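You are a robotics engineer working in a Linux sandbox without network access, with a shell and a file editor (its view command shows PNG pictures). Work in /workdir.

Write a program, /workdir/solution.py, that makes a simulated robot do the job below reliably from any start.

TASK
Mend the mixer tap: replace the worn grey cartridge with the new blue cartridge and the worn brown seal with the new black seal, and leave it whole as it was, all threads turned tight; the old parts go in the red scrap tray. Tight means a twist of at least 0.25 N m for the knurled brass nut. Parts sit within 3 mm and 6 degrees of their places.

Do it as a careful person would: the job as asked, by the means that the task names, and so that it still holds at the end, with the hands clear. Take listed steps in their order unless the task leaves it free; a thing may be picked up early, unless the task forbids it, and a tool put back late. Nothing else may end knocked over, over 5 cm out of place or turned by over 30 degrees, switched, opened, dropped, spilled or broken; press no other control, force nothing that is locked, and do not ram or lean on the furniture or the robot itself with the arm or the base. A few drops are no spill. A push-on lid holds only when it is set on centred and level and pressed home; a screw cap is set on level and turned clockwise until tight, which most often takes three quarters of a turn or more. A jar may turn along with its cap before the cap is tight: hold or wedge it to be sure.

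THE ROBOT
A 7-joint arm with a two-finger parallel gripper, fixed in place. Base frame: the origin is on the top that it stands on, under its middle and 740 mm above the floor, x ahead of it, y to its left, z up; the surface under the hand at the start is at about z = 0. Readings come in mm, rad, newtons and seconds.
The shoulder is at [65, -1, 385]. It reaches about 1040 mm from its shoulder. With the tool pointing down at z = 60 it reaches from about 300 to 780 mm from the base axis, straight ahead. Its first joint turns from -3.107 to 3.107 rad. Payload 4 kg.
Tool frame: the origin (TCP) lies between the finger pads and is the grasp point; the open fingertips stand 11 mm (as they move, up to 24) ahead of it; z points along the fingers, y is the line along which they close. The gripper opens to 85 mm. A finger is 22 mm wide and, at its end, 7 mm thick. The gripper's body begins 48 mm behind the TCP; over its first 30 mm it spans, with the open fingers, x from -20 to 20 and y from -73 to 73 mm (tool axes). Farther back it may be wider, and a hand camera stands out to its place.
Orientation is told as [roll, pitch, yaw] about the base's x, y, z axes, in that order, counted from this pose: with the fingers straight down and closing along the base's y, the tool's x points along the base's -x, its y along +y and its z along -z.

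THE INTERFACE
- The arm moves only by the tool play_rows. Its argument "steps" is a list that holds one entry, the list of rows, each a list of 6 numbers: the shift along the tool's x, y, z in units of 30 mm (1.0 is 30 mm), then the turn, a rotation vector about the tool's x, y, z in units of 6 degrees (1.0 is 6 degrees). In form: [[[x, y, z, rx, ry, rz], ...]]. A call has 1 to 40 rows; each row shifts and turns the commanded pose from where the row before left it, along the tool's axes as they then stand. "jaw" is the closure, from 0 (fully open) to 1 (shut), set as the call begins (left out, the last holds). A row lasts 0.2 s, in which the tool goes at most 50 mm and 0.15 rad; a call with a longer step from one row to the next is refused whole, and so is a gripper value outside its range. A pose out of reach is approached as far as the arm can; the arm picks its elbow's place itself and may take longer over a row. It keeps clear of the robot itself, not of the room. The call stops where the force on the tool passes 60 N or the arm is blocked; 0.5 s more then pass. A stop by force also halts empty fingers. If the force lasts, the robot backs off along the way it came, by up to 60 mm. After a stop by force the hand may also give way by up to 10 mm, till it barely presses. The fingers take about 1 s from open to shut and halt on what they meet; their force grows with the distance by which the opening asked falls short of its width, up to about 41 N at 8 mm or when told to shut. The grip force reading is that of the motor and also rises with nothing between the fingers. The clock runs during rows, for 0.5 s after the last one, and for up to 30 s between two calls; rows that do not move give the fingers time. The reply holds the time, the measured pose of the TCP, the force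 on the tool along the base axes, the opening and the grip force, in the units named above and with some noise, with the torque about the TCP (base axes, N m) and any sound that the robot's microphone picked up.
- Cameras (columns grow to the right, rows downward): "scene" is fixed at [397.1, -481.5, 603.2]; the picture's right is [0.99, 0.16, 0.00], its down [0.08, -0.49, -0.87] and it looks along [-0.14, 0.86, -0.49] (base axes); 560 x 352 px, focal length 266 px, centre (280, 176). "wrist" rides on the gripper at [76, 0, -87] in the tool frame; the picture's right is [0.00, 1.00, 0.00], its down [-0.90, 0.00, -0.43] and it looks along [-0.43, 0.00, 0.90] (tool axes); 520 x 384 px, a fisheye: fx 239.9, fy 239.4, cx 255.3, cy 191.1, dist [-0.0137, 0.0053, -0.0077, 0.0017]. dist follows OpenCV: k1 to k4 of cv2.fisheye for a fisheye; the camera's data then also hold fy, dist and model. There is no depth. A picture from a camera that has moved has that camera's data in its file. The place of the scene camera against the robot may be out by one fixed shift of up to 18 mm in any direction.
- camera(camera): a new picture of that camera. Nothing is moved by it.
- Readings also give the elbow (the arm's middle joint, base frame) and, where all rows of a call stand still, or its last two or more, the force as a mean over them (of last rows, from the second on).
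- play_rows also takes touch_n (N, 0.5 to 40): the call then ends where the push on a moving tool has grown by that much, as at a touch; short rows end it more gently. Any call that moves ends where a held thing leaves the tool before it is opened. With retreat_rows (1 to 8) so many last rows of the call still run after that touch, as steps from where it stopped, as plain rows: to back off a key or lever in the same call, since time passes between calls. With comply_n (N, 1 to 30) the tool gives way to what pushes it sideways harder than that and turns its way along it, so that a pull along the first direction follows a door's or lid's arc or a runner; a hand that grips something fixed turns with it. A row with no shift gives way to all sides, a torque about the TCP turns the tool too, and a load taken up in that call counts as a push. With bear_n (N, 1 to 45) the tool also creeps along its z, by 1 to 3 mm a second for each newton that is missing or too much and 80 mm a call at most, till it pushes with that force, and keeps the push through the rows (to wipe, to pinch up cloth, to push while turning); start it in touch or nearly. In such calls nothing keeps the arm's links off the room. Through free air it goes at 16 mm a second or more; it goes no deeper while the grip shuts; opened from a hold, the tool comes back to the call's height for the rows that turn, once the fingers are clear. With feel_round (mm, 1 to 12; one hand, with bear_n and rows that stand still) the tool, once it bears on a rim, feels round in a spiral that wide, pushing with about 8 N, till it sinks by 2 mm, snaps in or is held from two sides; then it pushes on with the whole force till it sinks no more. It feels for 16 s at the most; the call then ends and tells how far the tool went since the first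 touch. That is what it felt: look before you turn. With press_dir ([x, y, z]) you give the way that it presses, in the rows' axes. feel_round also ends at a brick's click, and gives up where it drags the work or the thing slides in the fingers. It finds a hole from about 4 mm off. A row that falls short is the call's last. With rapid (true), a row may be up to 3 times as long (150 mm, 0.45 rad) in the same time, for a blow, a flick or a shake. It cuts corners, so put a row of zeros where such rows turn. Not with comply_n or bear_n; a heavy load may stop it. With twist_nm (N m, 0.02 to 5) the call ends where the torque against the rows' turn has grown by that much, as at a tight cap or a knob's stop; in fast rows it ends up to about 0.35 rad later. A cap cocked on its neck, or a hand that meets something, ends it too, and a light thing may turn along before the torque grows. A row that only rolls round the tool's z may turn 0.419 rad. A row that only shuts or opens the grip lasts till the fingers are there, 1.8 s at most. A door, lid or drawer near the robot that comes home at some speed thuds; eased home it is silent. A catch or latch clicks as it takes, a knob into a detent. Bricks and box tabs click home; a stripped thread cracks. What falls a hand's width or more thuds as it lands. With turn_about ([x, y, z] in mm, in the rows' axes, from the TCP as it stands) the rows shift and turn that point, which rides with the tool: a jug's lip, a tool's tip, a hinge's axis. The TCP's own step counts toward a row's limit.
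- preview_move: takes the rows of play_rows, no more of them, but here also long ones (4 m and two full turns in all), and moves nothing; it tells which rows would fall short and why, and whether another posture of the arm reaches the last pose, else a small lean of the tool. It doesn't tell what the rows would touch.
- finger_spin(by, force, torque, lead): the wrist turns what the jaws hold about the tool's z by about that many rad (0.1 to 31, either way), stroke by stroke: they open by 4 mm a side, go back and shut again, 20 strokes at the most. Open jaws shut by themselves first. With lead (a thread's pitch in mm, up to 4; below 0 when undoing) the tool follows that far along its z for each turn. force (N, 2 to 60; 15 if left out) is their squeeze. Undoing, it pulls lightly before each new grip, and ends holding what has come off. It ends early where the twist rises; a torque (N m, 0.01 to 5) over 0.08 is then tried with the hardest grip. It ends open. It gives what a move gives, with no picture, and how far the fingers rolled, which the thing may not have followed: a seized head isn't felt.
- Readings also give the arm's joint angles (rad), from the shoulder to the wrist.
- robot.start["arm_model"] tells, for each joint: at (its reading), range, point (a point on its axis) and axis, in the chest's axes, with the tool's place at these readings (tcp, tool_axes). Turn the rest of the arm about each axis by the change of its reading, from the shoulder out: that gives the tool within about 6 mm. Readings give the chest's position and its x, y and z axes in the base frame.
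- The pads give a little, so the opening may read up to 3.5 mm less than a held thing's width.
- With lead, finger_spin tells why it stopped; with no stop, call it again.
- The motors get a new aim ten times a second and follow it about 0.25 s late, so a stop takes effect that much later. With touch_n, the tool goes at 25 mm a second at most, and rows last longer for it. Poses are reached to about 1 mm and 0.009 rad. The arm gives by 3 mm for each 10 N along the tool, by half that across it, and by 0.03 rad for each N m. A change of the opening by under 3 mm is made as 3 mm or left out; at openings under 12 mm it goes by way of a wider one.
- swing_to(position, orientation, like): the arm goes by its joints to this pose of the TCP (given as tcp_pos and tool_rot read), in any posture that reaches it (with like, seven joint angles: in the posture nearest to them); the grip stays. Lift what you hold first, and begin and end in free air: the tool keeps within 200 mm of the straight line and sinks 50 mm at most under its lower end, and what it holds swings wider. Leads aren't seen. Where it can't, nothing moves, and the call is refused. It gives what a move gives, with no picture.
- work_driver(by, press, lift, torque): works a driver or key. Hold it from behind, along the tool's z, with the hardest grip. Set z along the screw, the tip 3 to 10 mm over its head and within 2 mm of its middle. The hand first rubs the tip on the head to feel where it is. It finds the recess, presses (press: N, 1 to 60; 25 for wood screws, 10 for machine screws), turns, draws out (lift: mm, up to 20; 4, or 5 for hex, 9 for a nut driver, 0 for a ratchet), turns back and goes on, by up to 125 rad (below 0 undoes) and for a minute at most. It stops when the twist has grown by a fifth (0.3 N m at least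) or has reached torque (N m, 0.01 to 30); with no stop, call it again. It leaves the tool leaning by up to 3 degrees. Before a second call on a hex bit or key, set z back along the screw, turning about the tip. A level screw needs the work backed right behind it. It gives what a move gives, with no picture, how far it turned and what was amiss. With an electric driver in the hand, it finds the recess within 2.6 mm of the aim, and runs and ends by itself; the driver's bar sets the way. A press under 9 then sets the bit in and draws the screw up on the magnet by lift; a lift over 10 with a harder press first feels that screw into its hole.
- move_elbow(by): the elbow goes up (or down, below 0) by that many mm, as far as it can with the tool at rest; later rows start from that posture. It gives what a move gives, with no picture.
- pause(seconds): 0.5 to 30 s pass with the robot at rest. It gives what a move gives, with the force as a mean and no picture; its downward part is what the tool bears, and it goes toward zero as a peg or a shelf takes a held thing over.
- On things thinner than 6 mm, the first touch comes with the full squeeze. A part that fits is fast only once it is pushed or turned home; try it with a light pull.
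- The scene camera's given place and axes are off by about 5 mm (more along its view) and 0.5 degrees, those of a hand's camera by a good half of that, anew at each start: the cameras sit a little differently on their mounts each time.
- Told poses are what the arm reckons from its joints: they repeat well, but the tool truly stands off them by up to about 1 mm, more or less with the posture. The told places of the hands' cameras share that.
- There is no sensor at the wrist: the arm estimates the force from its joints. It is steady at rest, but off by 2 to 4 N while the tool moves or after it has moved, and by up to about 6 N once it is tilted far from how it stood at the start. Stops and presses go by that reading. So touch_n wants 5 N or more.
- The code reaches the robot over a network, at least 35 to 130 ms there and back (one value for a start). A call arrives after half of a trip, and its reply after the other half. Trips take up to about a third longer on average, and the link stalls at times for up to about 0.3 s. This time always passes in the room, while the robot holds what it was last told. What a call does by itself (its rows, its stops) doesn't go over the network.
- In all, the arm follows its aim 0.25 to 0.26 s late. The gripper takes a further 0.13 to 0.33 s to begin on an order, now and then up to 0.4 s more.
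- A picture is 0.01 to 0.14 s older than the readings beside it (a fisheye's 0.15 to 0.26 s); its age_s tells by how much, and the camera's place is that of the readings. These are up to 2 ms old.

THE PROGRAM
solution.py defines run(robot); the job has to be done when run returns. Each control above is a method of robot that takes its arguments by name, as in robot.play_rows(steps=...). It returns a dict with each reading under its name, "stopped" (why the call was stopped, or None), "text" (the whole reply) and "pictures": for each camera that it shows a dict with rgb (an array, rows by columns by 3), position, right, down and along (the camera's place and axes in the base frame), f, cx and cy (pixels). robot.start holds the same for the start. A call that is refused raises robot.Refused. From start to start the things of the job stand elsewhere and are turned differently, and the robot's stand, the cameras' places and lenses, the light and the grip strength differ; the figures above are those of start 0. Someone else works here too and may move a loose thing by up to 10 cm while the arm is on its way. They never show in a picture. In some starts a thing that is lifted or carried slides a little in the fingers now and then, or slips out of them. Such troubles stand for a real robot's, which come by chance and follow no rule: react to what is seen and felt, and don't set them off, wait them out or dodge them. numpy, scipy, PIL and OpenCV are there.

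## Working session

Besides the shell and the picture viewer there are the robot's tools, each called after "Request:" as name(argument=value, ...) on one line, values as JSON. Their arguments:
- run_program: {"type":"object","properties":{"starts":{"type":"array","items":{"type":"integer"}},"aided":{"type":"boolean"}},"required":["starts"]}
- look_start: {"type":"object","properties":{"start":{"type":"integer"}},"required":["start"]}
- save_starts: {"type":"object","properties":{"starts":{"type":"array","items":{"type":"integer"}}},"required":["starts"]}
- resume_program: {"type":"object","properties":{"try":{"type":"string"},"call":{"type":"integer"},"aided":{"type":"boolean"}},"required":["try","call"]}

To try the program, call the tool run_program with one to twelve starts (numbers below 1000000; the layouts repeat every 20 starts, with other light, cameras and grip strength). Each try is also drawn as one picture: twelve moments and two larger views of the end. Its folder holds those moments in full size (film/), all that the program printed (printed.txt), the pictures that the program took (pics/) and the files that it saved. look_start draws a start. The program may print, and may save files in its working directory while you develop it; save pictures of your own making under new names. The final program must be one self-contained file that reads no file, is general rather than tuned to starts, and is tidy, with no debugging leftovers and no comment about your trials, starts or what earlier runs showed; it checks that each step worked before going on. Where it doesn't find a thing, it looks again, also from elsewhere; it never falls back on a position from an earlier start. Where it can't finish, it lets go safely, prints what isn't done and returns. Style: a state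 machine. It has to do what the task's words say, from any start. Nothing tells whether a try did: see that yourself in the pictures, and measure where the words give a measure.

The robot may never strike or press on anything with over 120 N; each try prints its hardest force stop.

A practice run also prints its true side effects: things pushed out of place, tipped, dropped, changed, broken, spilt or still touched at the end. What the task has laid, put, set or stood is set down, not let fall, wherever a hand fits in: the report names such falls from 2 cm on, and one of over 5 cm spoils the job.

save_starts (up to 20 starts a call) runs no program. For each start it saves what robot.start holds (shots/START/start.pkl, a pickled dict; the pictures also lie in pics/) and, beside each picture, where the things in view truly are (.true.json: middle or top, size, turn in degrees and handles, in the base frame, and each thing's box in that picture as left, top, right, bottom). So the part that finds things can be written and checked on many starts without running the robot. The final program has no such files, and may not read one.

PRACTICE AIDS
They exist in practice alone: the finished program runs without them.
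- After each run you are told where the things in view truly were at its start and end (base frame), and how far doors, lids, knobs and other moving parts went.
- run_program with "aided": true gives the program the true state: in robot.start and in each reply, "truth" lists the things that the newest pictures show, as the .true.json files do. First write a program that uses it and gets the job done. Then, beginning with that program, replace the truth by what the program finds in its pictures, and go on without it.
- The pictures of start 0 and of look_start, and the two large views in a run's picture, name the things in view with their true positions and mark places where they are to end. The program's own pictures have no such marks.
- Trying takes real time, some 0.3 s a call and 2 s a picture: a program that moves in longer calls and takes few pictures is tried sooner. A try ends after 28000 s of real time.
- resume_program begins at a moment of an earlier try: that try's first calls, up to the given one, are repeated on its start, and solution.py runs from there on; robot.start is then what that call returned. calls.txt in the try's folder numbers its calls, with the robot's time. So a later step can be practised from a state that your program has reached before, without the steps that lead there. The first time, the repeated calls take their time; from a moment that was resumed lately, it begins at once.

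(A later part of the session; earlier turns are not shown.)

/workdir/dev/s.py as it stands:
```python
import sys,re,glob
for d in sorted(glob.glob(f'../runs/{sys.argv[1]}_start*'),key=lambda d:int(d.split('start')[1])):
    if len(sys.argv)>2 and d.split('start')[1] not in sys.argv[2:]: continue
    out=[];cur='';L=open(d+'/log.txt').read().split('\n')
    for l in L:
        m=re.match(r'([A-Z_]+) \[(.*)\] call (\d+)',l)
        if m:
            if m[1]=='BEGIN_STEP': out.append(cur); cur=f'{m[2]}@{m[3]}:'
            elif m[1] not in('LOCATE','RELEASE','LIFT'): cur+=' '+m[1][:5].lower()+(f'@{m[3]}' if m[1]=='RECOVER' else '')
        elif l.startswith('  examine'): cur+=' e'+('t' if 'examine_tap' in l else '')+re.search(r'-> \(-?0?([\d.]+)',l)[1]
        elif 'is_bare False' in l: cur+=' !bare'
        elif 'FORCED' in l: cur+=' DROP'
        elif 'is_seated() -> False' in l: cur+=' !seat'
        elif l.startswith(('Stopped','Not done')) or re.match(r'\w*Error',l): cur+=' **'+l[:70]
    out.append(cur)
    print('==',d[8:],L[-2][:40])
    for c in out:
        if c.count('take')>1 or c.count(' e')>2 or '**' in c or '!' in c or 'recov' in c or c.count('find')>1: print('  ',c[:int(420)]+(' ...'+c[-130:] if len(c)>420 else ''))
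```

Request:
run_program(starts=[64,62,70,76,71,69], aided=true)

```text
start 64: the program ran to its end; ended at 1985 s after 916 calls; force stops 0; side effects: none; picture: runs/040_start64/film.png
truly, at the start (base frame, mm): new blue cartridge middle [609.0, 398.0, 40.0], turned -137.0 degrees; new black seal middle [652.0, 437.0, 8.0], turned -137.0 degrees; chrome shroud middle [526.0, 194.0, 87.0], turned -131.0 degrees; mixer handle middle [503.0, 215.0, 119.0], turned -131.0 degrees; red scrap tray top [386.0, 65.0, 4.0], turned -131.0 degrees; tap leaflet middle [759.0, 108.0, 133.0], turned -142.0 degrees; red scrap tray middle [386.0, 65.0, 8.0], turned -131.0 degrees
truly, at the end (base frame, mm): new blue cartridge middle [616.0, 395.0, 40.0], turned -146.0 degrees; new black seal middle [663.0, 428.0, 8.0], turned -145.0 degrees; chrome shroud middle [526.0, 194.0, 87.0], turned -131.0 degrees; mixer handle middle [503.0, 215.0, 119.0], turned -132.0 degrees; red scrap tray top [386.0, 65.0, 4.0], turned -131.0 degrees; tap leaflet middle [760.0, 108.0, 133.0], turned -142.0 degrees; red scrap tray middle [386.0, 65.0, 8.0], turned -131.0 degrees; spares tray middle [640.0, 413.0, 8.0], turned -145.0 degrees
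left 0

start 62: the program ran to its end; ended at 1224 s after 654 calls; force stops 0; side effects: none; picture: runs/040_start62/film.png
truly, at the start (base frame, mm): new blue cartridge middle [382.0, -116.0, 40.0], turned -40.0 degrees; new black seal middle [337.0, -79.0, 8.0], turned -40.0 degrees; chrome shroud middle [571.0, -110.0, 87.0], turned -39.0 degrees; mixer handle middle [551.0, -135.0, 119.0], turned -39.0 degrees; red scrap tray top [706.0, -246.0, 4.0], turned -39.0 degrees; basin mixer box middle [354.0, 400.0, 30.0], turned -36.0 degrees; tap leaflet middle [661.0, 61.0, 133.0], turned -47.0 degrees
truly, at the end (base frame, mm): new blue cartridge middle [381.0, -116.0, 40.0], turned -40.0 degrees; new black seal middle [336.0, -79.0, 8.0], turned -40.0 degrees; chrome shroud middle [572.0, -111.0, 87.0], turned -41.0 degrees; mixer handle middle [551.0, -135.0, 119.0], turned -39.0 degrees; red scrap tray top [706.0, -246.0, 4.0], turned -39.0 degrees; tap leaflet middle [665.0, 65.0, 133.0], turned -48.0 degrees; red scrap tray middle [706.0, -246.0, 8.0], turned -39.0 degrees; spares tray middle [357.0, -97.0, 8.0], turned -40.0 degrees
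left 0

start 70: the program ran to its end; ended at 997 s after 536 calls; force stops 0; side effects: none; picture: runs/040_start70/film.png
truly, at the start (base frame, mm): new blue cartridge middle [412.0, 22.0, 40.0], turned -19.0 degrees; new black seal middle [357.0, 41.0, 8.0], turned -19.0 degrees; chrome shroud middle [554.0, 164.0, 87.0], turned -6.0 degrees; mixer handle middle [551.0, 133.0, 119.0], turned -6.0 degrees; red scrap tray top [741.0, 124.0, 4.0], turned -6.0 degrees; tap leaflet middle [543.0, 415.0, 133.0], turned -17.0 degrees; basin mixer box middle [93.0, 473.0, 30.0], turned -3.0 degrees
truly, at the end (base frame, mm): new blue cartridge middle [409.0, 14.0, 40.0], turned -20.0 degrees; new black seal middle [354.0, 31.0, 8.0], turned -20.0 degrees; chrome shroud middle [555.0, 163.0, 87.0], turned -8.0 degrees; mixer handle middle [551.0, 133.0, 119.0], turned -6.0 degrees; red scrap tray top [741.0, 124.0, 4.0], turned -6.0 degrees; tap leaflet middle [543.0, 415.0, 133.0], turned -17.0 degrees; red scrap tray middle [741.0, 124.0, 8.0], turned -6.0 degrees; spares tray middle [380.0, 19.0, 8.0], turned -20.0 degrees
left 0

start 76: the program ran to its end; ended at 2512 s after 1148 calls; force stops 0; side effects: none; picture: runs/040_start76/film.png
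truly, at the start (base frame, mm): new blue cartridge middle [401.0, -51.0, 40.0], turned -28.0 degrees; new black seal middle [350.0, -23.0, 8.0], turned -28.0 degrees; chrome shroud middle [562.0, -149.0, 87.0], turned -39.0 degrees; mixer handle middle [543.0, -173.0, 119.0], turned -39.0 degrees; red scrap tray top [698.0, -283.0, 4.0], turned -39.0 degrees; red scrap tray middle [698.0, -283.0, 8.0], turned -39.0 degrees; spares tray middle [375.0, -37.0, 8.0], turned -28.0 degrees; tap leaflet middle [784.0, -34.0, 133.0], turned -22.0 degrees
truly, at the end (base frame, mm): new blue cartridge middle [336.0, 31.0, 40.0], turned 98.0 degrees; new black seal middle [297.0, 8.0, 8.0], turned -21.0 degrees; chrome shroud middle [563.0, -149.0, 87.0], turned -36.0 degrees; mixer handle middle [543.0, -174.0, 119.0], turned -39.0 degrees; red scrap tray top [698.0, -283.0, 4.0], turned -39.0 degrees; tap leaflet middle [784.0, -34.0, 133.0], turned -22.0 degrees; red scrap tray middle [698.0, -283.0, 8.0], turned -39.0 degrees; spares tray middle [330.0, 0.0, 8.0], turned -32.0 degrees
left 0

start 71: the program ran to its end; ended at 961 s after 543 calls; force stops 0; side effects: none; picture: runs/040_start71/film.png
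truly, at the start (base frame, mm): new blue cartridge middle [397.0, 165.0, 40.0], turned 24.0 degrees; new black seal middle [344.0, 141.0, 8.0], turned 24.0 degrees; chrome shroud middle [522.0, 253.0, 87.0], turned 0.0 degrees; mixer handle middle [523.0, 222.0, 119.0], turned 0.0 degrees; red scrap tray top [713.0, 234.0, 4.0], turned 0.0 degrees; tap leaflet middle [431.0, 508.0, 133.0], turned 18.0 degrees
truly, at the end (base frame, mm): new blue cartridge middle [397.0, 165.0, 40.0], turned 24.0 degrees; new black seal middle [344.0, 141.0, 8.0], turned 24.0 degrees; chrome shroud middle [522.0, 253.0, 87.0], turned 0.0 degrees; mixer handle middle [523.0, 222.0, 119.0], turned 1.0 degrees; red scrap tray top [713.0, 234.0, 4.0], turned 0.0 degrees; tap leaflet middle [431.0, 508.0, 133.0], turned 18.0 degrees; spares tray middle [369.0, 152.0, 8.0], turned 24.0 degrees; red scrap tray middle [713.0, 234.0, 8.0], turned 0.0 degrees
left 0

start 69: the program ran to its end; ended at 1097 s after 470 calls; force stops 0; side effects: none; picture: runs/040_start69/film.png
truly, at the start (base frame, mm): new blue cartridge middle [132.0, 354.0, 40.0], turned 9.0 degrees; new black seal middle [75.0, 345.0, 8.0], turned 9.0 degrees; chrome shroud middle [204.0, 538.0, 87.0], turned 42.0 degrees; mixer handle middle [226.0, 515.0, 119.0], turned 42.0 degrees; red scrap tray top [358.0, 651.0, 4.0], turned 42.0 degrees
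truly, at the end (base frame, mm): new blue cartridge middle [132.0, 354.0, 40.0], turned 9.0 degrees; new black seal middle [75.0, 345.0, 8.0], turned 9.0 degrees; chrome shroud middle [204.0, 538.0, 87.0], turned 42.0 degrees; mixer handle middle [57.0, 547.0, 45.0], turned -36.0 degrees; worn grey cartridge middle [204.0, 538.0, 89.0], turned 42.0 degrees; red scrap tray top [358.0, 651.0, 4.0], turned 42.0 degrees; spares tray middle [102.0, 349.0, 8.0], turned 9.0 degrees
left 7
```

```bash
cd /workdir/dev && python s.py 040 2>&1 | cut -c1-200 | head -150
```

```text
== 040_start62 Not done: nut shown to be tight.
   handle@38: take set_d DROP recov@50 e.27 take set_d e.58
   handle@90: e.60 take fit DROP recov@108 !seat et.12 e.54 take set_d e.60 take fit press
   handle@179: take set_d DROP recov@190 e.32 take set_d e.51
   handle@231: e.54 take fit DROP recov@248 !seat et.12 e.43 take set_d e.29 take set_d e.59 take fit press
   handle@349: take set_d DROP recov@360 e.58
   handle@373: e.55 take fit DROP recov@391 e.43 take drag e.55 take drag e.53 take drag e.60 take set_d e.00 e.54 take fit press
   handle@546: take set_d DROP recov@557 e.52
   handle@570: e.50 take fit DROP recov@590 !seat et.13 e.42 take fit press
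   @653: withd repor **Not done: nut shown to be tight.
== 040_start64 Not done: nut shown to be tight.
   handle@39: take set_d DROP recov@51 e.00 e.18 e.08 e.08 e.00 e.17 e.00 e.13 e.00 e.15 e.09 e.10 e.10 e.00 e.00 e.05 take set_d e.42
   handle@252: e.46 take set_d DROP recov@268 e.50 take set_d e.31 take set_d e.55 take fit press
   handle@365: take set_d recov@375 !seat et.12 e.00 e.13 e.00 e.08 e.30
   handle@436: e.00 e.09 e.08 e.08 e.15 e.08 e.08 e.00 e.00 e.10 e.23 take set_d DROP recov@582 e.52 take fit press
   handle@627: take set_d DROP recov@638 e.41
   handle@651: e.41 take set_d DROP recov@670 e.45 take set_d e.28 take set_d e.55 take fit press
   handle@766: take set_d DROP recov@777 e.11 e.51
   handle@802: e.51 take fit DROP recov@820 e.49 take set_d e.29 take set_d e.61 take fit press
   @915: withd repor **Not done: nut shown to be tight.
== 040_start69 Not done: handle fitted; handle set asid
   handle@39: take set_d DROP recov@51 e.00 e.00 e.06 e.00 e.00 e.00 e.02 e.06 e.12 e.08 e.00 e.00 e.00 e.00 e.00 e.00 e.07
   handle@228: e.12 e.00 e.07 e.00 e.02 e.00 e.00 e.00 e.07 e.08 e.04 e.11 e.00 e.00 e.00 e.00 e.00 e.08 e.07 **Stopped: the handle is not to be found. let_g withd repor **Not done: handle fitted; han
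== 040_start70 Not done: nut shown to be tight.
   handle@40: take set_d DROP recov@52 e.55
   handle@65: e.57 take fit DROP recov@83 e.57 take fit press
   handle@128: take set_d DROP recov@141 e.29 take set_d e.52
   handle@183: e.52 take fit DROP recov@204 e.44 take set_d e.23 take set_d recov@256 e.50 take fit press
   handle@303: take set_d DROP recov@314 e.56
   handle@327: e.56 take fit DROP recov@345 e.43 take fit press
   handle@394: take set_d DROP recov@405 e.43
   handle@418: e.41 take set_d DROP recov@435 e.37 take set_d e.29 take set_d e.64 take fit press
   @535: withd repor **Not done: nut shown to be tight.
== 040_start71 Not done: nut shown to be tight.
   handle@40: take set_d DROP recov@52 e.58
   handle@101: take set_d DROP recov@112 e.31 take set_d e.57
   handle@154: e.56 take fit DROP recov@171 !seat et.12 e.30 take set_d e.55 take fit press
   handle@247: take set_d DROP recov@259 e.29 take set_d e.57
   handle@300: e.54 take fit DROP recov@318 e.33 take drag !seat et.11 e.36 take e.40 take set_d e.32 take set_d e.54 take fit press
   handle@459: take set_d DROP recov@470 e.62
   handle@483: e.61 take fit DROP recov@501 e.63 take fit press
   @542: withd repor **Not done: nut shown to be tight.
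== 040_start76 Not done: nut shown to be tight.
   handle@38: take set_d DROP recov@50 !seat et.11 e.06 e.00 e.13 e.10 e.00 e.12 e.07 e.00 e.08 e.09 e.10 e.00 e.00 e.07 e.07 e.00 e.00 e.00
   handle@261: e.15 e.08 e.00 e.09 e.16 e.00 e.00 e.00 e.08 e.00 e.08 e.07 e.00 e.25 take fit DROP recov@452 e.14 e.26 take set_d e.27 take set_d e.51 take fit press
   handle@566: take set_d DROP recov@577 e.25 take set_d e.56
   handle@618: e.56 take fit DROP recov@636 !seat et.11 e.15 e.21 take e.20 take e.19 e.19 e.00 e.16 e.09 e.21 e.28 take set_d e.48 take fit press
   handle@857: take set_d DROP recov@868 e.45
   handle@881: e.45 take set_d DROP recov@897 e.45 take set_d e.46 take set_d e.23 take set_d e.49 take fit press
   handle@1010: take set_d DROP recov@1021 e.47
   handle@1034: e.46 take set_d DROP recov@1050 e.45 take set_d e.28 take set_d e.50 take fit press
   @1147: withd repor **Not done: nut shown to be tight.
```

```bash
cd /workdir/dev && ls; wc -l p_*.py; cat build.sh; ls /workdir/runs | tail -20
```

```text
aided1.py
aided2.py
bak30
bak37
base.py
build.sh
c1.py
c2.py
cal.pkl
cal2.pkl
e1.py
e10.py
e11.py
e12.py
e13.py
e14.py
e15.py
e16.py
e17.py
e18.py
e2.py
e3.py
e4.py
e5.py
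e6.py
e7.py
e8.py
e9.py
ed.py
ex.py
fallen.pkl
final.py
fr.py
hook_cycle.py
hook_drag.py
hook_drop.py
hook_nut.py
hook_resume.py
lab.py
lg.sh
lint.py
mkresume.py
ov.py
p_arm.py
p_calib.py
p_chart.py
p_find.py
p_hand.py
p_head.py
p_repair.py
p_shape.py
p_things.py
p_view.py
parts0.py
s.py
shapes0.py
sim.py
t1.py
t10.py
t11.py
t12.py
t13.py
t14.py
t15.py
t16.py
t17.py
t2.py
t3.py
t4.py
t5.py
t6.py
t7.py
t8.py
t9.py
tools.py
u1.py
u2.py
u3.py
u4.py
v1.py
v2.py
vis0.py
w1.py
w2.py
w3.py
w4.py
w5.py
w6.py
wrap.py
x1.py
x10.py
x11.py
x2.py
x3.py
x4.py
x5.py
x6.py
x7.py
x8.py
x9.py
y1.py
y2.py
y3.py
  224 p_arm.py
   61 p_calib.py
  179 p_chart.py
  137 p_find.py
   31 p_hand.py
  110 p_head.py
  782 p_repair.py
  102 p_shape.py
  134 p_things.py
  178 p_view.py
 1938 total
#!/bin/bash
cd /workdir/dev
cat p_head.py p_shape.py p_things.py p_hand.py p_view.py p_calib.py p_find.py p_arm.py p_chart.py p_repair.py > final.py
if [ "$1" = final ]; then cp final.py ../solution.py; else
{ cat final.py; echo "STATES = 'find_tap measure_tap survey begin_step locate take drag unscrew lift set_down release recover fit press tighten let_go withdraw report'.split()"; cat wrap.py "$@"; } > ../solution.py; fi
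python -m py_compile ../solution.py && wc -l ../solution.py
python lint.py final.py
036_start55
036_start56
037_start200
037_start201
037_start202
037_start203
037_start204
037_start205
037_start206
037_start207
037_start208
037_start209
038_start204
039_start204
040_start62
040_start64
040_start69
040_start70
040_start71
040_start76
```

```bash
cd /workdir/dev && cat p_head.py p_shape.py p_things.py p_hand.py
```

```text
"""Mend the mixer tap: change its cartridge and seal and put it together again.

The program is a state machine (class Repair). All lengths are in mm and all angles in rad. A pose
is a 4 x 4 matrix in the base frame. A part's own frame has its origin in the middle of its foot
and z along its axis; the tap's frame lies on the table, with the spout towards -y.
"""
import copy
import math
from contextlib import suppress
from dataclasses import dataclass, replace
from functools import cache, cached_property
from itertools import islice, product
from operator import itemgetter

import cv2
import numpy as np
from scipy.ndimage import maximum_filter1d
from scipy.optimize import least_squares
from scipy.spatial.transform import Rotation

X, Y, Z = np.eye(3)
first = itemgetter(0)


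# ---------------------------------------------------------------- geometry

def wrap(angle):
    return (angle + math.pi) % math.tau - math.pi


def unit(vectors):
    return vectors / np.maximum(np.linalg.norm(vectors, axis=-1, keepdims=True), 1e-9)


def heading(vector):
    return math.atan2(vector[1], vector[0])


def level(angle):
    """The level unit vector with that heading."""
    return np.array([math.cos(angle), math.sin(angle), 0.0])


def turn(vector):
    return Rotation.from_rotvec(vector).as_matrix()


def angle_between(a, b):
    return math.atan2(np.linalg.norm(np.cross(a, b)), a @ b)


def turn_onto(a, b):
    """The rotation vector of the shortest turn from direction a to direction b."""
    return unit(np.cross(a, b)) * angle_between(a, b)


def apart(a, b):
    """The level distance between two points."""
    return math.hypot(a[0] - b[0], a[1] - b[1])


def offset(a, b):
    """The distance between the origins of two poses."""
    return np.linalg.norm(a[:3, 3] - b[:3, 3])


def frame(position=(0, 0, 0), rotation=np.eye(3)):
    pose = np.eye(4)
    pose[:3, :3], pose[:3, 3] = rotation, position
    return pose


def shifted(pose, shift):
    return frame(pose[:3, 3] + shift, pose[:3, :3])


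def apply(pose, points):
    return np.asarray(points, float) @ pose[:3, :3].T + pose[:3, 3]


def relative(base, pose):
    """The pose in the frame of base."""
    return np.linalg.solve(base, pose)


def turned(pose, rotation, pivot):
    return frame(pivot + rotation @ (pose[:3, 3] - pivot), rotation @ pose[:3, :3])


def tilt_of(pose):
    return angle_between(pose[:3, 2], Z)


def grid(*axes):
    return np.stack(np.meshgrid(*axes, indexing="ij"), -1).reshape(-1, len(axes)).astype(float)


def spread(low, high, step):
    """Evenly spaced values from low to high, both included."""
    return np.linspace(low, high, max(1, math.ceil((high - low) / step)) + 1)


def even_steps(total, step):
    return np.diff(spread(0, abs(total), step)) * np.sign(total)


def clouds(pose, boxes):
    """For each of the boxes (two corners, in the pose's frame), points all through it."""
    return [apply(pose, grid(*(spread(a, b, 10) for a, b in zip(*box)))) for box in boxes]


# ---------------------------------------------------------------- shapes

class Shape:
    """A solid made of tubes about z (bore radius, radius, bottom, top) and of boxes (two corners).

    rims lists the circles (radius, height) that show as edges, where the tubes' own do not fit.
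    The sides of a shiny shape mirror the table and so do not show its colour.
    """

    def __init__(self, tubes=(), boxes=(), rims=None, shiny=False, step=2.5):
        self.tubes, self.shiny, self.step, self.screens = tubes, shiny, step, ()
        self.boxes = [np.array(box, float) for box in boxes]
        if rims is None:
            rims = sorted({(r, z) for tube in tubes for r in tube[:2] if r for z in tube[2:]})
        edges, faces = [], []
        for radius, z in rims:
            out = self._round(radius, step)
            edges.append(np.hstack([radius * out + z * Z, np.cross(Z, out)]))
        for bore, radius, bottom, top in tubes:
            for r in spread(bore + 1.2, radius - 1.2, 2 * step):
                out = self._round(r, 2 * step)
                faces += [np.hstack([r * out + z * Z, 0 * out + side * Z])
                          for z, side in ((bottom, -1), (top, 1))]
            out = self._round(radius, 2 * step)
            faces += [np.hstack([radius * out + z * Z, out])
                      for z in spread(bottom + 1.5, top - 1.5, 2 * step)]
        for low, high in self.boxes:
            for k, way in enumerate(np.eye(3)):
                inner = [spread(a + 1, b - 1, step * 2) for a, b in zip(low, high)]
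                for end, side in ((low[k], -1), (high[k], 1)):
                    points = grid(*inner[:k], [end], *inner[k + 1:])
                    faces.append(np.hstack([points, 0 * points + side * way]))
                ends = list(zip(low, high))
                points = grid(*ends[:k], spread(low[k] + 1, high[k] - 1, step), *ends[k + 1:])
                edges.append(np.hstack([points, 0 * points + way]))
        self.edges, self.faces = np.vstack(edges), np.vstack(faces)
        self.hull = np.vstack([self.edges[:, :3], self.faces[:, :3]])
        self.height = self.hull[:, 2].max()

    @staticmethod
    def _round(radius, step):
        angles = spread(0, math.tau, step / radius)[:-1]
        return np.stack([np.cos(angles), np.sin(angles), 0 * angles], 1)

    @cached_property
    def skin(self):
        """Points all over it, close together."""
        return Shape(self.tubes, self.boxes, step=0.8).hull

    def contains(self, points, depth=0.25):
        r, z = np.hypot(points[..., 0], points[..., 1]), points[..., 2]
        inside = np.zeros(r.shape, bool)
        for bore, radius, bottom, top in self.tubes:
            inside |= (r >= bore + depth * (bore > 0)) & (r < radius - depth) & (z > bottom) & (z < top)
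        for low, high in self.boxes:
            inside |= ((points > low + depth) & (points < high - depth)).all(-1)
        return inside

    def screened(self, other, height):
        """The same shape, partly hidden by another one whose foot is at that height."""
        twin = copy.copy(self)
        twin.screens += ((other, height * Z),)
        return twin

    def in_sight(self, points, eye):
        """Whether the eye sees the points; each ray is probed where it passes just under a face."""
        rays, probes = unit(eye - points) + 1e-9, []
        run = (rays[:, :2] ** 2).sum(1)
        nearest = -(points * rays)[:, :2].sum(1) / run
        miss = (points[:, :2] ** 2).sum(1) - run * nearest ** 2
        for _, radius, bottom, top in self.tubes:
            half = np.sqrt(np.maximum((radius - 0.5) ** 2 - miss, 0) / run)
            probes += [nearest - half, nearest + half]
            probes += [(z - points[:, 2]) / rays[:, 2] for z in (bottom + 0.3, top - 0.3)]
        for low, high in self.boxes:
            probes += [*((low + 0.5 - points) / rays).T, *((high - 0.5 - points) / rays).T]
        seen = ~self.contains(points + np.maximum(probes, 0.8)[..., None] * rays).any(0)
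        for screen, foot in self.screens:
            seen &= screen.in_sight(points - foot, eye - foot)
        return seen

    def outline(self, eye):
        """The edge points, with their tangents, that are seen from eye (in the shape's frame)."""
        edges, distance = [self.edges], math.hypot(eye[0], eye[1])
        for _, radius, bottom, top in self.tubes:
            if distance > 2 * radius and top - bottom > 5:
                for side in (-1, 1):
                    foot = radius * level(heading(eye) + side * math.acos(radius / distance))
                    edges.append([[*foot[:2], z, *Z] for z in spread(bottom + 1, top - 1, self.step)])
        edges = np.vstack(edges)
        sight = unit(eye - edges[:, :3])
        across = np.abs((sight * edges[:, 3:]).sum(1)) < 0.85
        return edges[across & self.in_sight(edges[:, :3], eye)]

    def surface(self, eye, up):
        """The points of the faces that show the shape's colour to the eye."""
        points, normals = self.faces[:, :3], self.faces[:, 3:]
        facing = (unit(eye - points) * normals).sum(1) > 0.3
        points = points[facing & ((normals @ up > 0.6) | (not self.shiny))]
        return points[self.in_sight(points, eye)]



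# ---------------------------------------------------------------- the things of the job

@dataclass(eq=False)
class Thing:
    name: str
    shape: Shape
    colours: tuple
    symmetry: float = 0.0     # the least turn about its axis after which it is the same; 0 if round
    seat: float = 0.0         # the height of its foot in the tap
    top: float = 0.0          # and that of its top
    waist: float = 0.0        # the height over its foot at which it is gripped
    width: float = 0.0        # its diameter there
    spare_hold: tuple = None  # another place to grip it, as in holds
    pose: np.ndarray = None
    lost_at: np.ndarray = None  # where to begin the search for it while its pose is not known

    @cached_property
    def middle(self):
        return (self.shape.hull.min(0) + self.shape.hull.max(0)) / 2

    @cached_property
    def radius(self):
        return np.abs(self.shape.hull - self.middle).max()

    @property
    def flat(self):
        """It is a ring, the same either way up."""
        return self.shape.height < 10

    @property
    def soft(self):
        return self.name.endswith("seal")

    @property
    def levered(self):
        return self.symmetry > math.pi

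    @property
    def place(self):
        return apply(self.pose, self.middle)

    @property
    def last_seen(self):
        return self.lost_at if self.pose is None else self.pose[:3, 3]

    def holds(self):
        """Where it can be gripped: cost, point, closing direction (None: any across it) and width."""
        yield 0.0, self.waist * Z, None, self.width
        if not self.flat:
            yield 0.4, (self.waist + (4 if self.pose[2, 2] > -0.7 else -6)) * Z, None, self.width
            upper_rim = self.pose[2, :3] * [18, 18, 0] * self.levered
            yield 0.0 if self.levered else 3.0, self.middle[2] * Z + upper_rim, Z, self.shape.height
        if self.spare_hold:
            yield 2.0, *self.spare_hold

    def ups(self):
        """The directions in its frame that can point up when it rests: upright, on its side, over."""
        if self.levered:
            return [Z, *(level(-roll) for roll in np.linspace(-0.14, math.pi + 0.14, 5)), -Z]
        return [Z, Y] if self.flat else [Z, Y, -Z]

    def leeway(self, up):
        """How far off that direction may be from pointing up for it to come to rest so."""
        if abs(up[2]) > 0.7:
            return 0.75 if self.shape.height < self.width else 0.4
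        return 0.2 if self.levered else 0.35

    def leans(self):
        """The directions that can point up when it leans on something."""
        tilts = [0.7] if self.flat else [-0.4, 0.4, -2.7, 2.7] if self.levered else [0.5, 1.15, 2.0, 2.65]
        return [turn(-tilt * X) @ Z for tilt in tilts]

    def rests(self, ups):
        """Its poses on a level top with these directions up, and with its middle over the origin."""
        step = 8 / self.radius
        for up in ups:
            rotation = turn(math.pi * Y if up[2] < -0.999 else turn_onto(up, Z))
            span = self.symmetry if abs(up[2]) > 0.999 else math.tau
            for angle in np.arange(0, span or step, step):
                pose = turn(angle * Z) @ rotation
                yield frame([*-(pose @ self.middle)[:2], -(self.shape.hull @ up).min()], pose)


PLATE = np.array([69.55, 59.68, 6.0])                            # the corner of the tap's plate
SCREWS = grid([-56, 56], [-46, 46], [6])                         # their heads, on the plate
DOTS = np.array([[-3.45, -8.64, 25.8], [3.45, -8.64, 25.8]])     # red and blue, on the handle
SPOUT = grid([0], [-45, -60, -75, -90], [58])                    # where a part can sit on it
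NECK_TOP, STEM_TOP = 107.0, 125.0                                # of the cartridge in the tap
TRAY = np.array([75.0, 55.0, 16.0])
TRAY_FLOOR = 4.0


def make_tap():
    boxes = [(PLATE * [-1, -1, 0], PLATE), ((-13, -102, 42), (13, -24, 62))]
    body = Shape([(15.3, 25, 6, 68), (15.3, 19, 68, 83)], boxes, shiny=True, step=4)
    return Thing("tap", body, ("grey",), math.tau)


def walls(corner, width=4):
    """The four boxes that make the border of a top with that corner."""
    x, y, z = corner
    return [((-x, -y, 0), (x, width - y, z)), ((-x, y - width, 0), (x, y, z)),
            ((-x, -y, 0), (width - x, y, z)), ((x - width, -y, 0), (x, y, z))]


def make_tray(name, colour):
    boxes = [(TRAY * [-1, -1, 0], (*TRAY[:2], TRAY_FLOOR)), *walls(TRAY)]
    return Thing(name, Shape(boxes=boxes, step=5), (colour,), math.pi)


def make_parts():
    """The parts in the order in which they come off, then the two new ones."""
    handle = Shape([(0, 20.8, 0, 21), (0, 19, 21, 25)], [((-9.65, -81.3, 19.5), (9.65, -19, 25))],
                   rims=[(20.8, 0), (20, 23.35)], shiny=True)
    shroud = Shape([(23.5, 25.55, 0, 32), (12.1, 23.3, 32, 36), (12.1, 20, 36, 38)],
                   rims=[(25.55, 0), (23.5, 0), (24.3, 33), (12.1, 38), (12.1, 35.5)], shiny=True)
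    nut = Shape([(19.15, 22.5, 0, 32), (11.65, 22, 29, 32)],
                rims=[(22.5, 0), (19.15, 0), (22, 32), (11.65, 32), (11.65, 29)], shiny=True)
    ring = Shape([(11.45, 17.4, 0, 7)], shiny=True)
    seal = Shape([(11.35, 16.4, 0, 5.5)])
    cartridge = Shape([(0, 15, 0, 30), (0, 10.8, 30, 54)],
                      [((-4.5, -4.5, 54), (4.5, 4.5, 72)), ((-18, -3, 21), (18, 3, 30))])
    lever, body = (22 * Z - 38 * Y, X, 19.3), (10 * Z, None, 30)
    worn = ("grey", "brown", "black")
    return [Thing("handle", handle, ("grey", "black"), math.tau, 106.5, 131.5, 11.5, 42, lever),
            Thing("shroud", shroud, ("grey", "black"), 0, 68, 106, 16, 51),
            Thing("nut", nut, ("brass",), 0, 69, 101, 16, 45),
            Thing("pressure ring", ring, ("grey",), 0, 91, 98, 3.5, 35),
            Thing("worn seal", seal, ("brown",), 0, 83, 91, 4, 33),
            Thing("worn cartridge", cartridge, worn, math.pi, 53, STEM_TOP, 43, 22, body),
            Thing("new cartridge", cartridge, ("blue",), math.pi, 53, STEM_TOP, 43, 22, body),
            Thing("new seal", seal, ("black",), 0, 83, 91, 4, 33)]


# ---------------------------------------------------------------- the hand

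DOWN = np.diag([-1.0, 1.0, -1.0])      # the tool's axes with the fingers straight down, at yaw 0
CAMERA = np.array([76.0, 0.0, -87.0])  # in the tool's frame
WIDE_OPEN = 85.0


def fingertips(opening):
    """How far the fingertips stand ahead of the TCP; they swing on an arc as they close."""
    return 11.8 + 0.922 * (math.sqrt(57.1 ** 2 - (opening / 2 - 4.9) ** 2) - 43)


def finger_boxes(opening):
    """Pads, fingers, links and palm as boxes (two corners) in the tool's frame."""
    pad, tip = opening / 2, fingertips(opening)
    half = [((-11, pad, tip - 18), (11, pad + 8, tip)),
            ((-12, pad, tip - 42), (12, pad + 15, tip - 18)),
            ((-19, pad + 2, tip - 62), (19, pad + 31, tip - 42)),
            ((-20, 0, -80), (20, max(pad + 31, 60), -48))]
    return half + [((low[0], -high[1], low[2]), (high[0], -low[1], high[2])) for low, high in half]


@cache
def hand_points(opening):
    """Points all over the hand, its camera and the wrist, in the tool's frame."""
    fingers = Shape(boxes=finger_boxes(opening), step=4)
    body = Shape([(0, 51, -350, -79)], [((-38, -62, -150), (38, 62, -80)),
                                         ((38, -24, -130), (100, 24, -72))], step=10)
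    return np.vstack([fingers.hull, body.hull])
```

```bash
cd /workdir/dev && cat p_view.py p_calib.py p_find.py
```

```text
# ---------------------------------------------------------------- pictures

# log(red / green) and log(blue / green) under a light that makes the tap's plate white
HUES = {"green": (-0.26, -0.14), "grey": (0.0, -0.03), "red": (0.72, -0.07), "brown": (0.33, -0.2),
        "brass": (0.15, -0.9), "blue": (-0.3, 0.4)}


def sample(image, pixels):
    """The image's values at the given places (column, row); zero outside it."""
    shape, count = pixels.shape[:-1], pixels[..., 0].size
    places = np.zeros(((count // 1024 + 1) * 1024, 2), np.float32)
    places[:count] = pixels.reshape(-1, 2)
    values = cv2.remap(image, places.reshape(-1, 1024, 2), None, cv2.INTER_LINEAR)
    return values.reshape(len(places), *image.shape[2:])[:count].reshape(shape + image.shape[2:])


def blur(image, sigma):
    return cv2.GaussianBlur(image, (0, 0), sigma)


def white_of(picture):
    """The colour that white has in this camera's pictures, judged by the green table."""
    rgb = picture["rgb"].reshape(-1, 3) + 1.0
    green = (rgb[:, 1] > 1.12 * rgb[:, 0]) & (rgb[:, 1] > rgb[:, 2]) & (rgb[:, 1] > 50)
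    if green.mean() < 0.02:
        return np.percentile(rgb, 90, axis=0)
    return np.median(rgb[green], 0) / np.exp(np.insert(HUES["green"], 1, 0) - 0.3)


class View:
    """A picture and the place of its camera, corrected by the error of the camera's mount."""

    def __init__(self, picture, mount=np.zeros(6), white=np.ones(3)):
        self.rgb = (picture["rgb"] / white).astype(np.float32)
        self.glare = picture["rgb"][..., :2].min(2) > 235
        self.told_eye = np.array(picture["position"], float)
        self.told_axes = np.array([picture["right"], picture["down"], picture["along"]], float)
        self.focus = np.array([picture["f"], picture.get("fy") or picture["f"]])
        self.centre = np.array([picture["cx"], picture["cy"]]) - 0.5
        self.fisheye = picture["dist"] if picture.get("model") == "fisheye" else None
        self.open = np.ones(self.rgb.shape[:2], np.float32)
        if self.fisheye is not None:
            lens = np.zeros(self.open.shape, np.uint8)
            lit = cv2.findNonZero((blur(picture["rgb"].max(2), 2) > 20).astype(np.uint8))
            cv2.fillConvexPoly(lens, cv2.convexHull(lit), 1)
            self.open *= cv2.erode(lens, np.ones((11, 11)))
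        self.remount(mount)

    def remount(self, mount):
        self.eye = self.told_eye + mount[:3] @ self.told_axes
        self.axes = turn(mount[3:]) @ self.told_axes

    def _stretch(self, angle):
        return 1 + sum(k * angle ** (2 * n + 2) for n, k in enumerate(self.fisheye))

    def project(self, points):
        d = (points - self.eye) @ self.axes.T
        if self.fisheye is None:
            return d[..., :2] / np.maximum(d[..., 2:], 1.0) * self.focus + self.centre
        r = np.maximum(np.hypot(d[..., 0], d[..., 1]), 1e-9)
        angle = np.minimum(np.arctan2(r, d[..., 2]), 1.5)
        return d[..., :2] * (angle * self._stretch(angle) / r)[..., None] * self.focus + self.centre

    def on_level(self, pixels, z):
        """Where the rays of these pixels meet the level z."""
        flat = (np.asarray(pixels, float) - self.centre) / self.focus
        r = angle = np.linalg.norm(flat, axis=-1, keepdims=True)
        if self.fisheye is None:
            angle = np.arctan(r)
        else:
            for _ in range(5):
                angle = r / self._stretch(angle)
        rays = np.concatenate([unit(flat) * np.sin(angle), np.cos(angle)], -1) @ self.axes
        return self.eye + rays * (z - self.eye[2]) / np.minimum(rays[..., 2:], -1e-3)

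    def without(self, clouds_of_points):
        """The view without those parts of the picture that the clouds take up."""
        view = copy.copy(self)
        view.open = self.open.copy()
        for derived in ("edges", "soft_edges", "colours"):
            vars(view).pop(derived, None)
        for points in clouds_of_points:
            hull = cv2.convexHull(np.round(self.project(points)).astype(np.int32))
            cv2.fillConvexPoly(view.open, hull, 0)
            cv2.polylines(view.open, [hull], True, 0, 3)
        return view

    @cached_property
    def edges(self):
        """Per pixel (cos 2a, sin 2a) of the edge's normal, about 1 long on any clear edge."""
        smooth = blur(np.sqrt(self.rgb + 0.02), 0.8)
        dx, dy = (cv2.Scharr(smooth, -1, k, 1 - k, scale=1 / 32) for k in (1, 0))
        xx, yy, xy = (dx * dx).mean(2), (dy * dy).mean(2), (dx * dy).mean(2)
        grain = np.median((xx + yy)[self.open > 0])
        scale = self.open / (cv2.dilate(xx + yy, np.ones((3, 3))) + 8 * grain + 4e-5)
        return np.dstack([(xx - yy) * scale, 2 * xy * scale])

    @cached_property
    def soft_edges(self):
        return blur(self.edges, 1.3)

    @cached_property
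    def colours(self):
        """Per pixel, the index of the nearest colour in HUES; -1 where nothing is seen."""
        light = np.log(blur(self.rgb, 0.7) + 0.02)
        hue = light[..., None, ::2] - light[..., None, 1:2]
        index = ((hue - list(HUES.values())) ** 2).sum(-1).argmin(-1)
        value = light.max(-1)
        dark = (value < -1.2) | (value < cv2.morphologyEx(value, cv2.MORPH_CLOSE, np.ones((9, 9))) - 0.55)
        index[dark & (index <= list(HUES).index("grey"))] = len(HUES)
        return np.where(self.open > 0, index, -1)

    def mask(self, *names):
        mask = np.isin(self.colours, [[*HUES, "black"].index(name) for name in names])
        return (mask | self.glare if "brass" in names else mask) * self.open

    def trace(self, pose, outline):
        """The pixels of an outline and its normals in the picture."""
        points = apply(pose, outline[:, :3])
        pixels = self.project(points)
        along = unit(self.project(points + outline[:, 3:] @ pose[:3, :3].T * 0.3) - pixels)
        return pixels, along[:, ::-1] * [1, -1]

    @staticmethod
    def agreement(edges, pixels, normals):
        """How well the picture's edges at these pixels agree with the normals."""
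        nx, ny = normals[..., 0], normals[..., 1]
        values = sample(edges, pixels)
        return values[..., 0] * (nx * nx - ny * ny) + values[..., 1] * 2 * nx * ny

    def nearest_edges(self, pixels, normals, reach):
        """For each pixel the best edge along its normal, and the weight that it deserves."""
        steps = np.arange(-reach - 0.75, reach + 0.76, 0.25)
        profile = self.agreement(self.edges, pixels[:, None] + steps[:, None] * normals[:, None],
                                 normals[:, None])
        best = 3 + (profile * np.exp(-0.5 * (steps / reach) ** 2))[:, 3:-3].argmax(1)
        around = np.take_along_axis(profile, best[:, None] + np.arange(-3, 4), 1)
        weights = np.maximum(around - 0.5 * around[:, 3:4], 1e-6)
        offsets = steps[best] + weights @ np.arange(-3, 4) * 0.25 / weights.sum(1)
        return pixels + offsets[:, None] * normals, np.clip(around[:, 3] - 0.2, 0, 1)


def eye_in(pose, view):
    return pose[:3, :3].T @ (view.eye - pose[:3, 3])


def fit_outline(shape, views, pose_of, leeway, reaches=(3, 1.5, 1)):
    """The parameters for which the shape at pose_of(parameters) lies on the pictures' edges.

    They start at zero; leeway tells how far each of them may be expected to be off.
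    """
    values = np.zeros(len(leeway))
    for reach in reaches:
        pose, found = pose_of(values * leeway), []
        for view in views:
            outline = shape.outline(eye_in(pose, view))
            pixels, normals = view.trace(pose, outline)
            found.append((view, outline[:, :3], normals, *view.nearest_edges(pixels, normals, reach)))

        def misses(values):
            pose = pose_of(values * leeway)
            return np.concatenate([((view.project(apply(pose, points)) - edges) * normals).sum(1)
                                   * weights * 2 / reach
                                   for view, points, normals, edges, weights in found] + [values])

        values = least_squares(misses, values, loss="soft_l1", f_scale=0.7, max_nfev=8).x
    return values * leeway


def edge_scores(shape, views, pose):
    """The agreement of all the seen edge points of the shape with the pictures."""
    scores = []
    for view in views:
        pixels, normals = view.trace(pose, shape.outline(eye_in(pose, view)))
        scores.append(view.agreement(view.edges, pixels, normals)[sample(view.open, pixels) > 0.5])
    return np.concatenate(scores)



def find_dots(view, points, reach):
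    """The pixels of the handle's red and blue dots near the given points, and how clear they are."""
    pixels, strengths = [], []
    window = grid(*[np.arange(-reach, reach + 1)] * 2)
    for point, channel in zip(points, (0, 2)):
        places = np.round(view.project(point)) + window
        rgb = sample(view.rgb, places).reshape(2 * reach + 1, -1, 3)
        excess = blur(rgb[..., channel] - np.delete(rgb, channel, -1).mean(-1), 0.7)
        peak = np.unravel_index(blur(excess, 1.5).argmax(), excess.shape)
        top = max(excess[peak], 1e-3)
        labels = cv2.connectedComponents((excess > 0.4 * top).astype(np.uint8))[1]
        weights = ((labels == labels[peak]) * np.clip(excess / top - 0.4, 1e-6, 0.4)).ravel()
        pixels.append(weights @ places / weights.sum())
        strengths.append(top)
    return np.array(pixels), min(strengths)


def calibrate(views, tap, dots):
    """The error of the camera's mount and the tap's pose, from views of it from several sides.

    The plate's upper edges and the dots (in the tap's frame) serve as the target. The third result is
    the median miss of the dots in pixels.
    """
    rim = tap.shape.edges[np.abs(tap.shape.edges[:, 2] - PLATE[2]) < 0.1]
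    rim = rim[(np.abs(rim[:, :2]) > PLATE[:2] - 0.1).any(1) & (np.abs(rim[:, :2]) < PLATE[:2] - 8).any(1)]
    leeway = np.array([3, 3, 6, 0.006, 0.006, 0.006, 10, 10, 0.1] + [2] * 6)

    def unpack(values):
        values = values * leeway
        for view in views:
            view.remount(values[:6])
        pose = frame(tap.pose[:3, 3] + [*values[6:8], 0], turn(values[8] * Z) @ tap.pose[:3, :3])
        return pose, apply(pose, dots + values[9:].reshape(2, 3))

    values = np.zeros(len(leeway))
    for reach, loss in ((7, "soft_l1"), (4, "soft_l1"), (2, "cauchy"), (1.5, "cauchy")):
        (pose, points), found = unpack(values), []
        seen_dots = [find_dots(view, points, round(3 * reach) + 4)[0] for view in views]
        for view in views:
            pixels, normals = view.trace(pose, rim)
            edges, weights = view.nearest_edges(pixels, normals, reach)
            outwards = normals * np.sign(((pixels - view.project(pose[:3, 3])) * normals).sum(1))[:, None]
            weights *= sample(view.mask("green"), edges + 4 * outwards)
            weights *= sample(view.mask("grey"), edges - 3 * outwards)
            found.append((edges, normals, weights))

        def misses(values):
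            pose, points = unpack(values)
            parts = [values]
            for view, seen, (edges, normals, weights) in zip(views, seen_dots, found):
                pixels = view.project(apply(pose, rim[:, :3]))
                parts.append(((pixels - edges) * normals).sum(1) * weights / 0.2)
                parts.append((view.project(points) - seen).ravel() / 0.12)
            return np.concatenate(parts)

        values = least_squares(misses, values, loss=loss, max_nfev=25).x
    pose, points = unpack(values)
    miss = np.median([np.abs(view.project(points) - seen) for view, seen in zip(views, seen_dots)])
    return values[:6] * leeway[:6], pose, miss

# ---------------------------------------------------------------- finding things

SLIDING = (2, 2, 0, 0, 0, 0.1)      # the leeway of a thing that lies on a known top


def correlate(image, pixels, weights, reach):
    """The weighted mean of the image at the pixels, for all their shifts of up to reach."""
    pixels = np.round(pixels).astype(int)
    low, size = pixels.min(0), np.ptp(pixels, axis=0) + 1
    template = np.zeros((size[1], size[0], weights.shape[1]), np.float32)
    np.add.at(template, tuple((pixels - low).T[::-1]), weights / len(pixels))
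    window = cv2.warpAffine(image, np.float32([[1, 0, reach - low[0]], [0, 1, reach - low[1]]]),
                            tuple(map(int, size + 2 * reach)), flags=cv2.INTER_NEAREST)
    return cv2.matchTemplate(window, template, cv2.TM_CCORR)


def slide_to_match(thing, view, colour, pose, reach):
    """The best score of the thing within reach of the pose, in a level shift, and that pose."""
    eye, middle = eye_in(pose, view), apply(pose, thing.middle)
    pixels, normals = view.trace(pose, thing.shape.outline(eye))
    faces = view.project(apply(pose, thing.shape.surface(eye, pose[2, :3])))
    if not len(faces):
        return 0.0, pose
    reach = math.ceil(reach * view.focus[0] / np.linalg.norm(eye))
    nx, ny = normals.T
    score = correlate(view.soft_edges, pixels, np.stack([nx * nx - ny * ny, 2 * nx * ny], 1), reach)
    score *= correlate(colour, faces, np.ones((len(faces), 1)), reach)
    shift = np.array(np.unravel_index(score.argmax(), score.shape)[::-1]) - reach
    return score.max(), shifted(pose, view.on_level(view.project(middle) + shift, middle[2]) - middle)


def refine(thing, views, pose, leeway, reaches=(3, 1.5, 1)):
    """Fit the pose to the edges; leeway is that of its shifts and turns along the base's axes."""
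    middle = apply(pose, thing.middle)

    def pose_of(values):
        return shifted(turned(pose, turn(values[3:]), middle), values[:3])

    return pose_of(fit_outline(thing.shape, views, pose_of, np.array(leeway, float), reaches))


def likeness(thing, views, pose):
    """How well the thing at that pose explains the pictures, by its edges and its colour."""
    edges = edge_scores(thing.shape, views, pose)
    coloured, seen = 0.0, 3.0
    for view in views:
        pixels = view.project(apply(pose, thing.shape.surface(eye_in(pose, view), pose[2, :3])))
        coloured += sample(view.mask(*thing.colours), pixels).sum()
        seen += sample(view.open, pixels).sum()
    share = coloured / seen if "grey" in thing.colours else min(1.0, 1.35 * coloured / seen)
    score = edges.sum() / (len(edges) + 20) * share
    if thing.name == "handle" and pose[2, 2] > 0.7:
        clearest = max(find_dots(view, apply(pose, DOTS), 4)[1] for view in views)
        score *= 1.3 if clearest > 0.1 else 0.5
    return score


def candidates(thing, view, spots, reach, ups=(Z,)):
    """The poses that match best near the spots, as (score, pose), the best first."""
    colour, rests = view.mask(*thing.colours), list(thing.rests(ups))
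    found = [slide_to_match(thing, view, colour, shifted(rest, spot), reach)
             for spot in spots for rest in rests]
    return sorted(found, key=lambda item: -item[0])


def distinct(thing, found, count, distance, angle=math.pi):
    """The first so many of the candidates that differ from all before them in place or tilt."""
    kept = []
    for score, pose in found:
        if len(kept) < count and all(
                apart(apply(pose, thing.middle), apply(other, thing.middle)) > distance
                or angle_between(pose[:3, 2], other[:3, 2]) > angle for _, other in kept):
            kept.append((score, pose))
    return kept


def likely_spots(thing, view, chart=None):
    """The places where the picture has a patch of the thing's size and colour, and the chart none."""
    cell, steps = 5, np.arange(-140, 141)
    points = view.eye * [1, 1, 0] + grid(steps * cell, steps * cell, [thing.middle[2] / 2])
    colour = sample(view.mask(*thing.colours), view.project(points))
    colour = (colour * (chart.at(points) == 0 if chart else 1)).reshape(len(steps), -1)
    patch = blur(colour, 0.6 * thing.radius / cell) - blur(colour, 1.2 * thing.radius / cell)
    peaks = (patch == cv2.dilate(patch, np.ones((7, 7)))) & (patch > 0.02)
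    return points[peaks.ravel()][np.argsort(-patch[peaks])] * [1, 1, 0]


def certainty(part, views, pose):
    """The likeness, but low unless every view that could show the part does so, and enough could."""
    scores = [max(likeness(part, [view], pose), 0.02) for view in views]
    shares = [sample(view.open, view.project(apply(pose, part.shape.hull))).mean() for view in views]
    missing = max(1.0 - sum(shares), 0.0)
    return math.exp(np.average(np.log([*scores, 0.02]), weights=[*shares, missing]))


def identify(part, views, spots, reach, ups, floor_at=None):
    """The certainty and pose of the part near the spots, from two or more views."""
    best = (0.0, None)
    for view in views:
        for _, pose in distinct(part, candidates(part, view, spots, reach, ups), 6, 6, 0.6):
            pose = refine(part, views, pose, [4, 4, 4, 0.15, 0.15, 0.15], (6, 3, 2, 1))
            if floor_at:
                floor = floor_at(part, apply(pose, part.middle))
                best = max(best, at_rest(part, views, pose, floor), key=first)
            else:
                best = max(best, (certainty(part, views, pose), pose), key=first)
    return best


def at_rest(part, views, pose, floor):
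    """The certainty and pose of the part as it lies: squarely on a top of that height, or else so."""
    if part.flat and pose[2, 2] < 0:
        pose = turned(pose, turn(math.pi * pose[:3, 0]), apply(pose, part.middle))
    up, hull = pose[2, :3], part.shape.hull
    rest = min([Z, -Z, unit(up * [1, 1, 0])], key=lambda way: angle_between(way, up))
    square = turned(pose, turn(turn_onto(pose[:3, :3] @ rest, Z)), apply(pose, part.middle))
    square = shifted(square, (floor - apply(square, hull)[:, 2].min()) * Z)
    square = refine(part, views, square, SLIDING)
    lowest = apply(pose, hull)[:, 2].min()
    doubt = np.interp(lowest, [-5, -1, floor + 4, floor + 20], [0.5, 0.87, 0.87, 0.6])
    return max((certainty(part, views, square), square),
               (certainty(part, views, pose) * doubt, pose), key=first)


def fit_in_hand(part, view, tool, held, opening):
    """The part's shift along the tool's x and y and its turn about its axis, against held."""
    waist = apply(held, part.waist * Z)
    squashed = np.diag([1, min(1, (opening + 1) / part.width), 1])

    def pose_of(values):
        pose = turned(held, squashed @ turn(values[2] * held[:3, 2]), waist)
        return tool @ shifted(pose, [*values[:2], 0])

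    leeway = np.array([3, 1, 0.1 * (part.symmetry > 0)])
    values = fit_outline(part.shape, [view], pose_of, leeway, (7, 4, 2, 1.2))
    return values, likeness(part, [view], pose_of(values))
```

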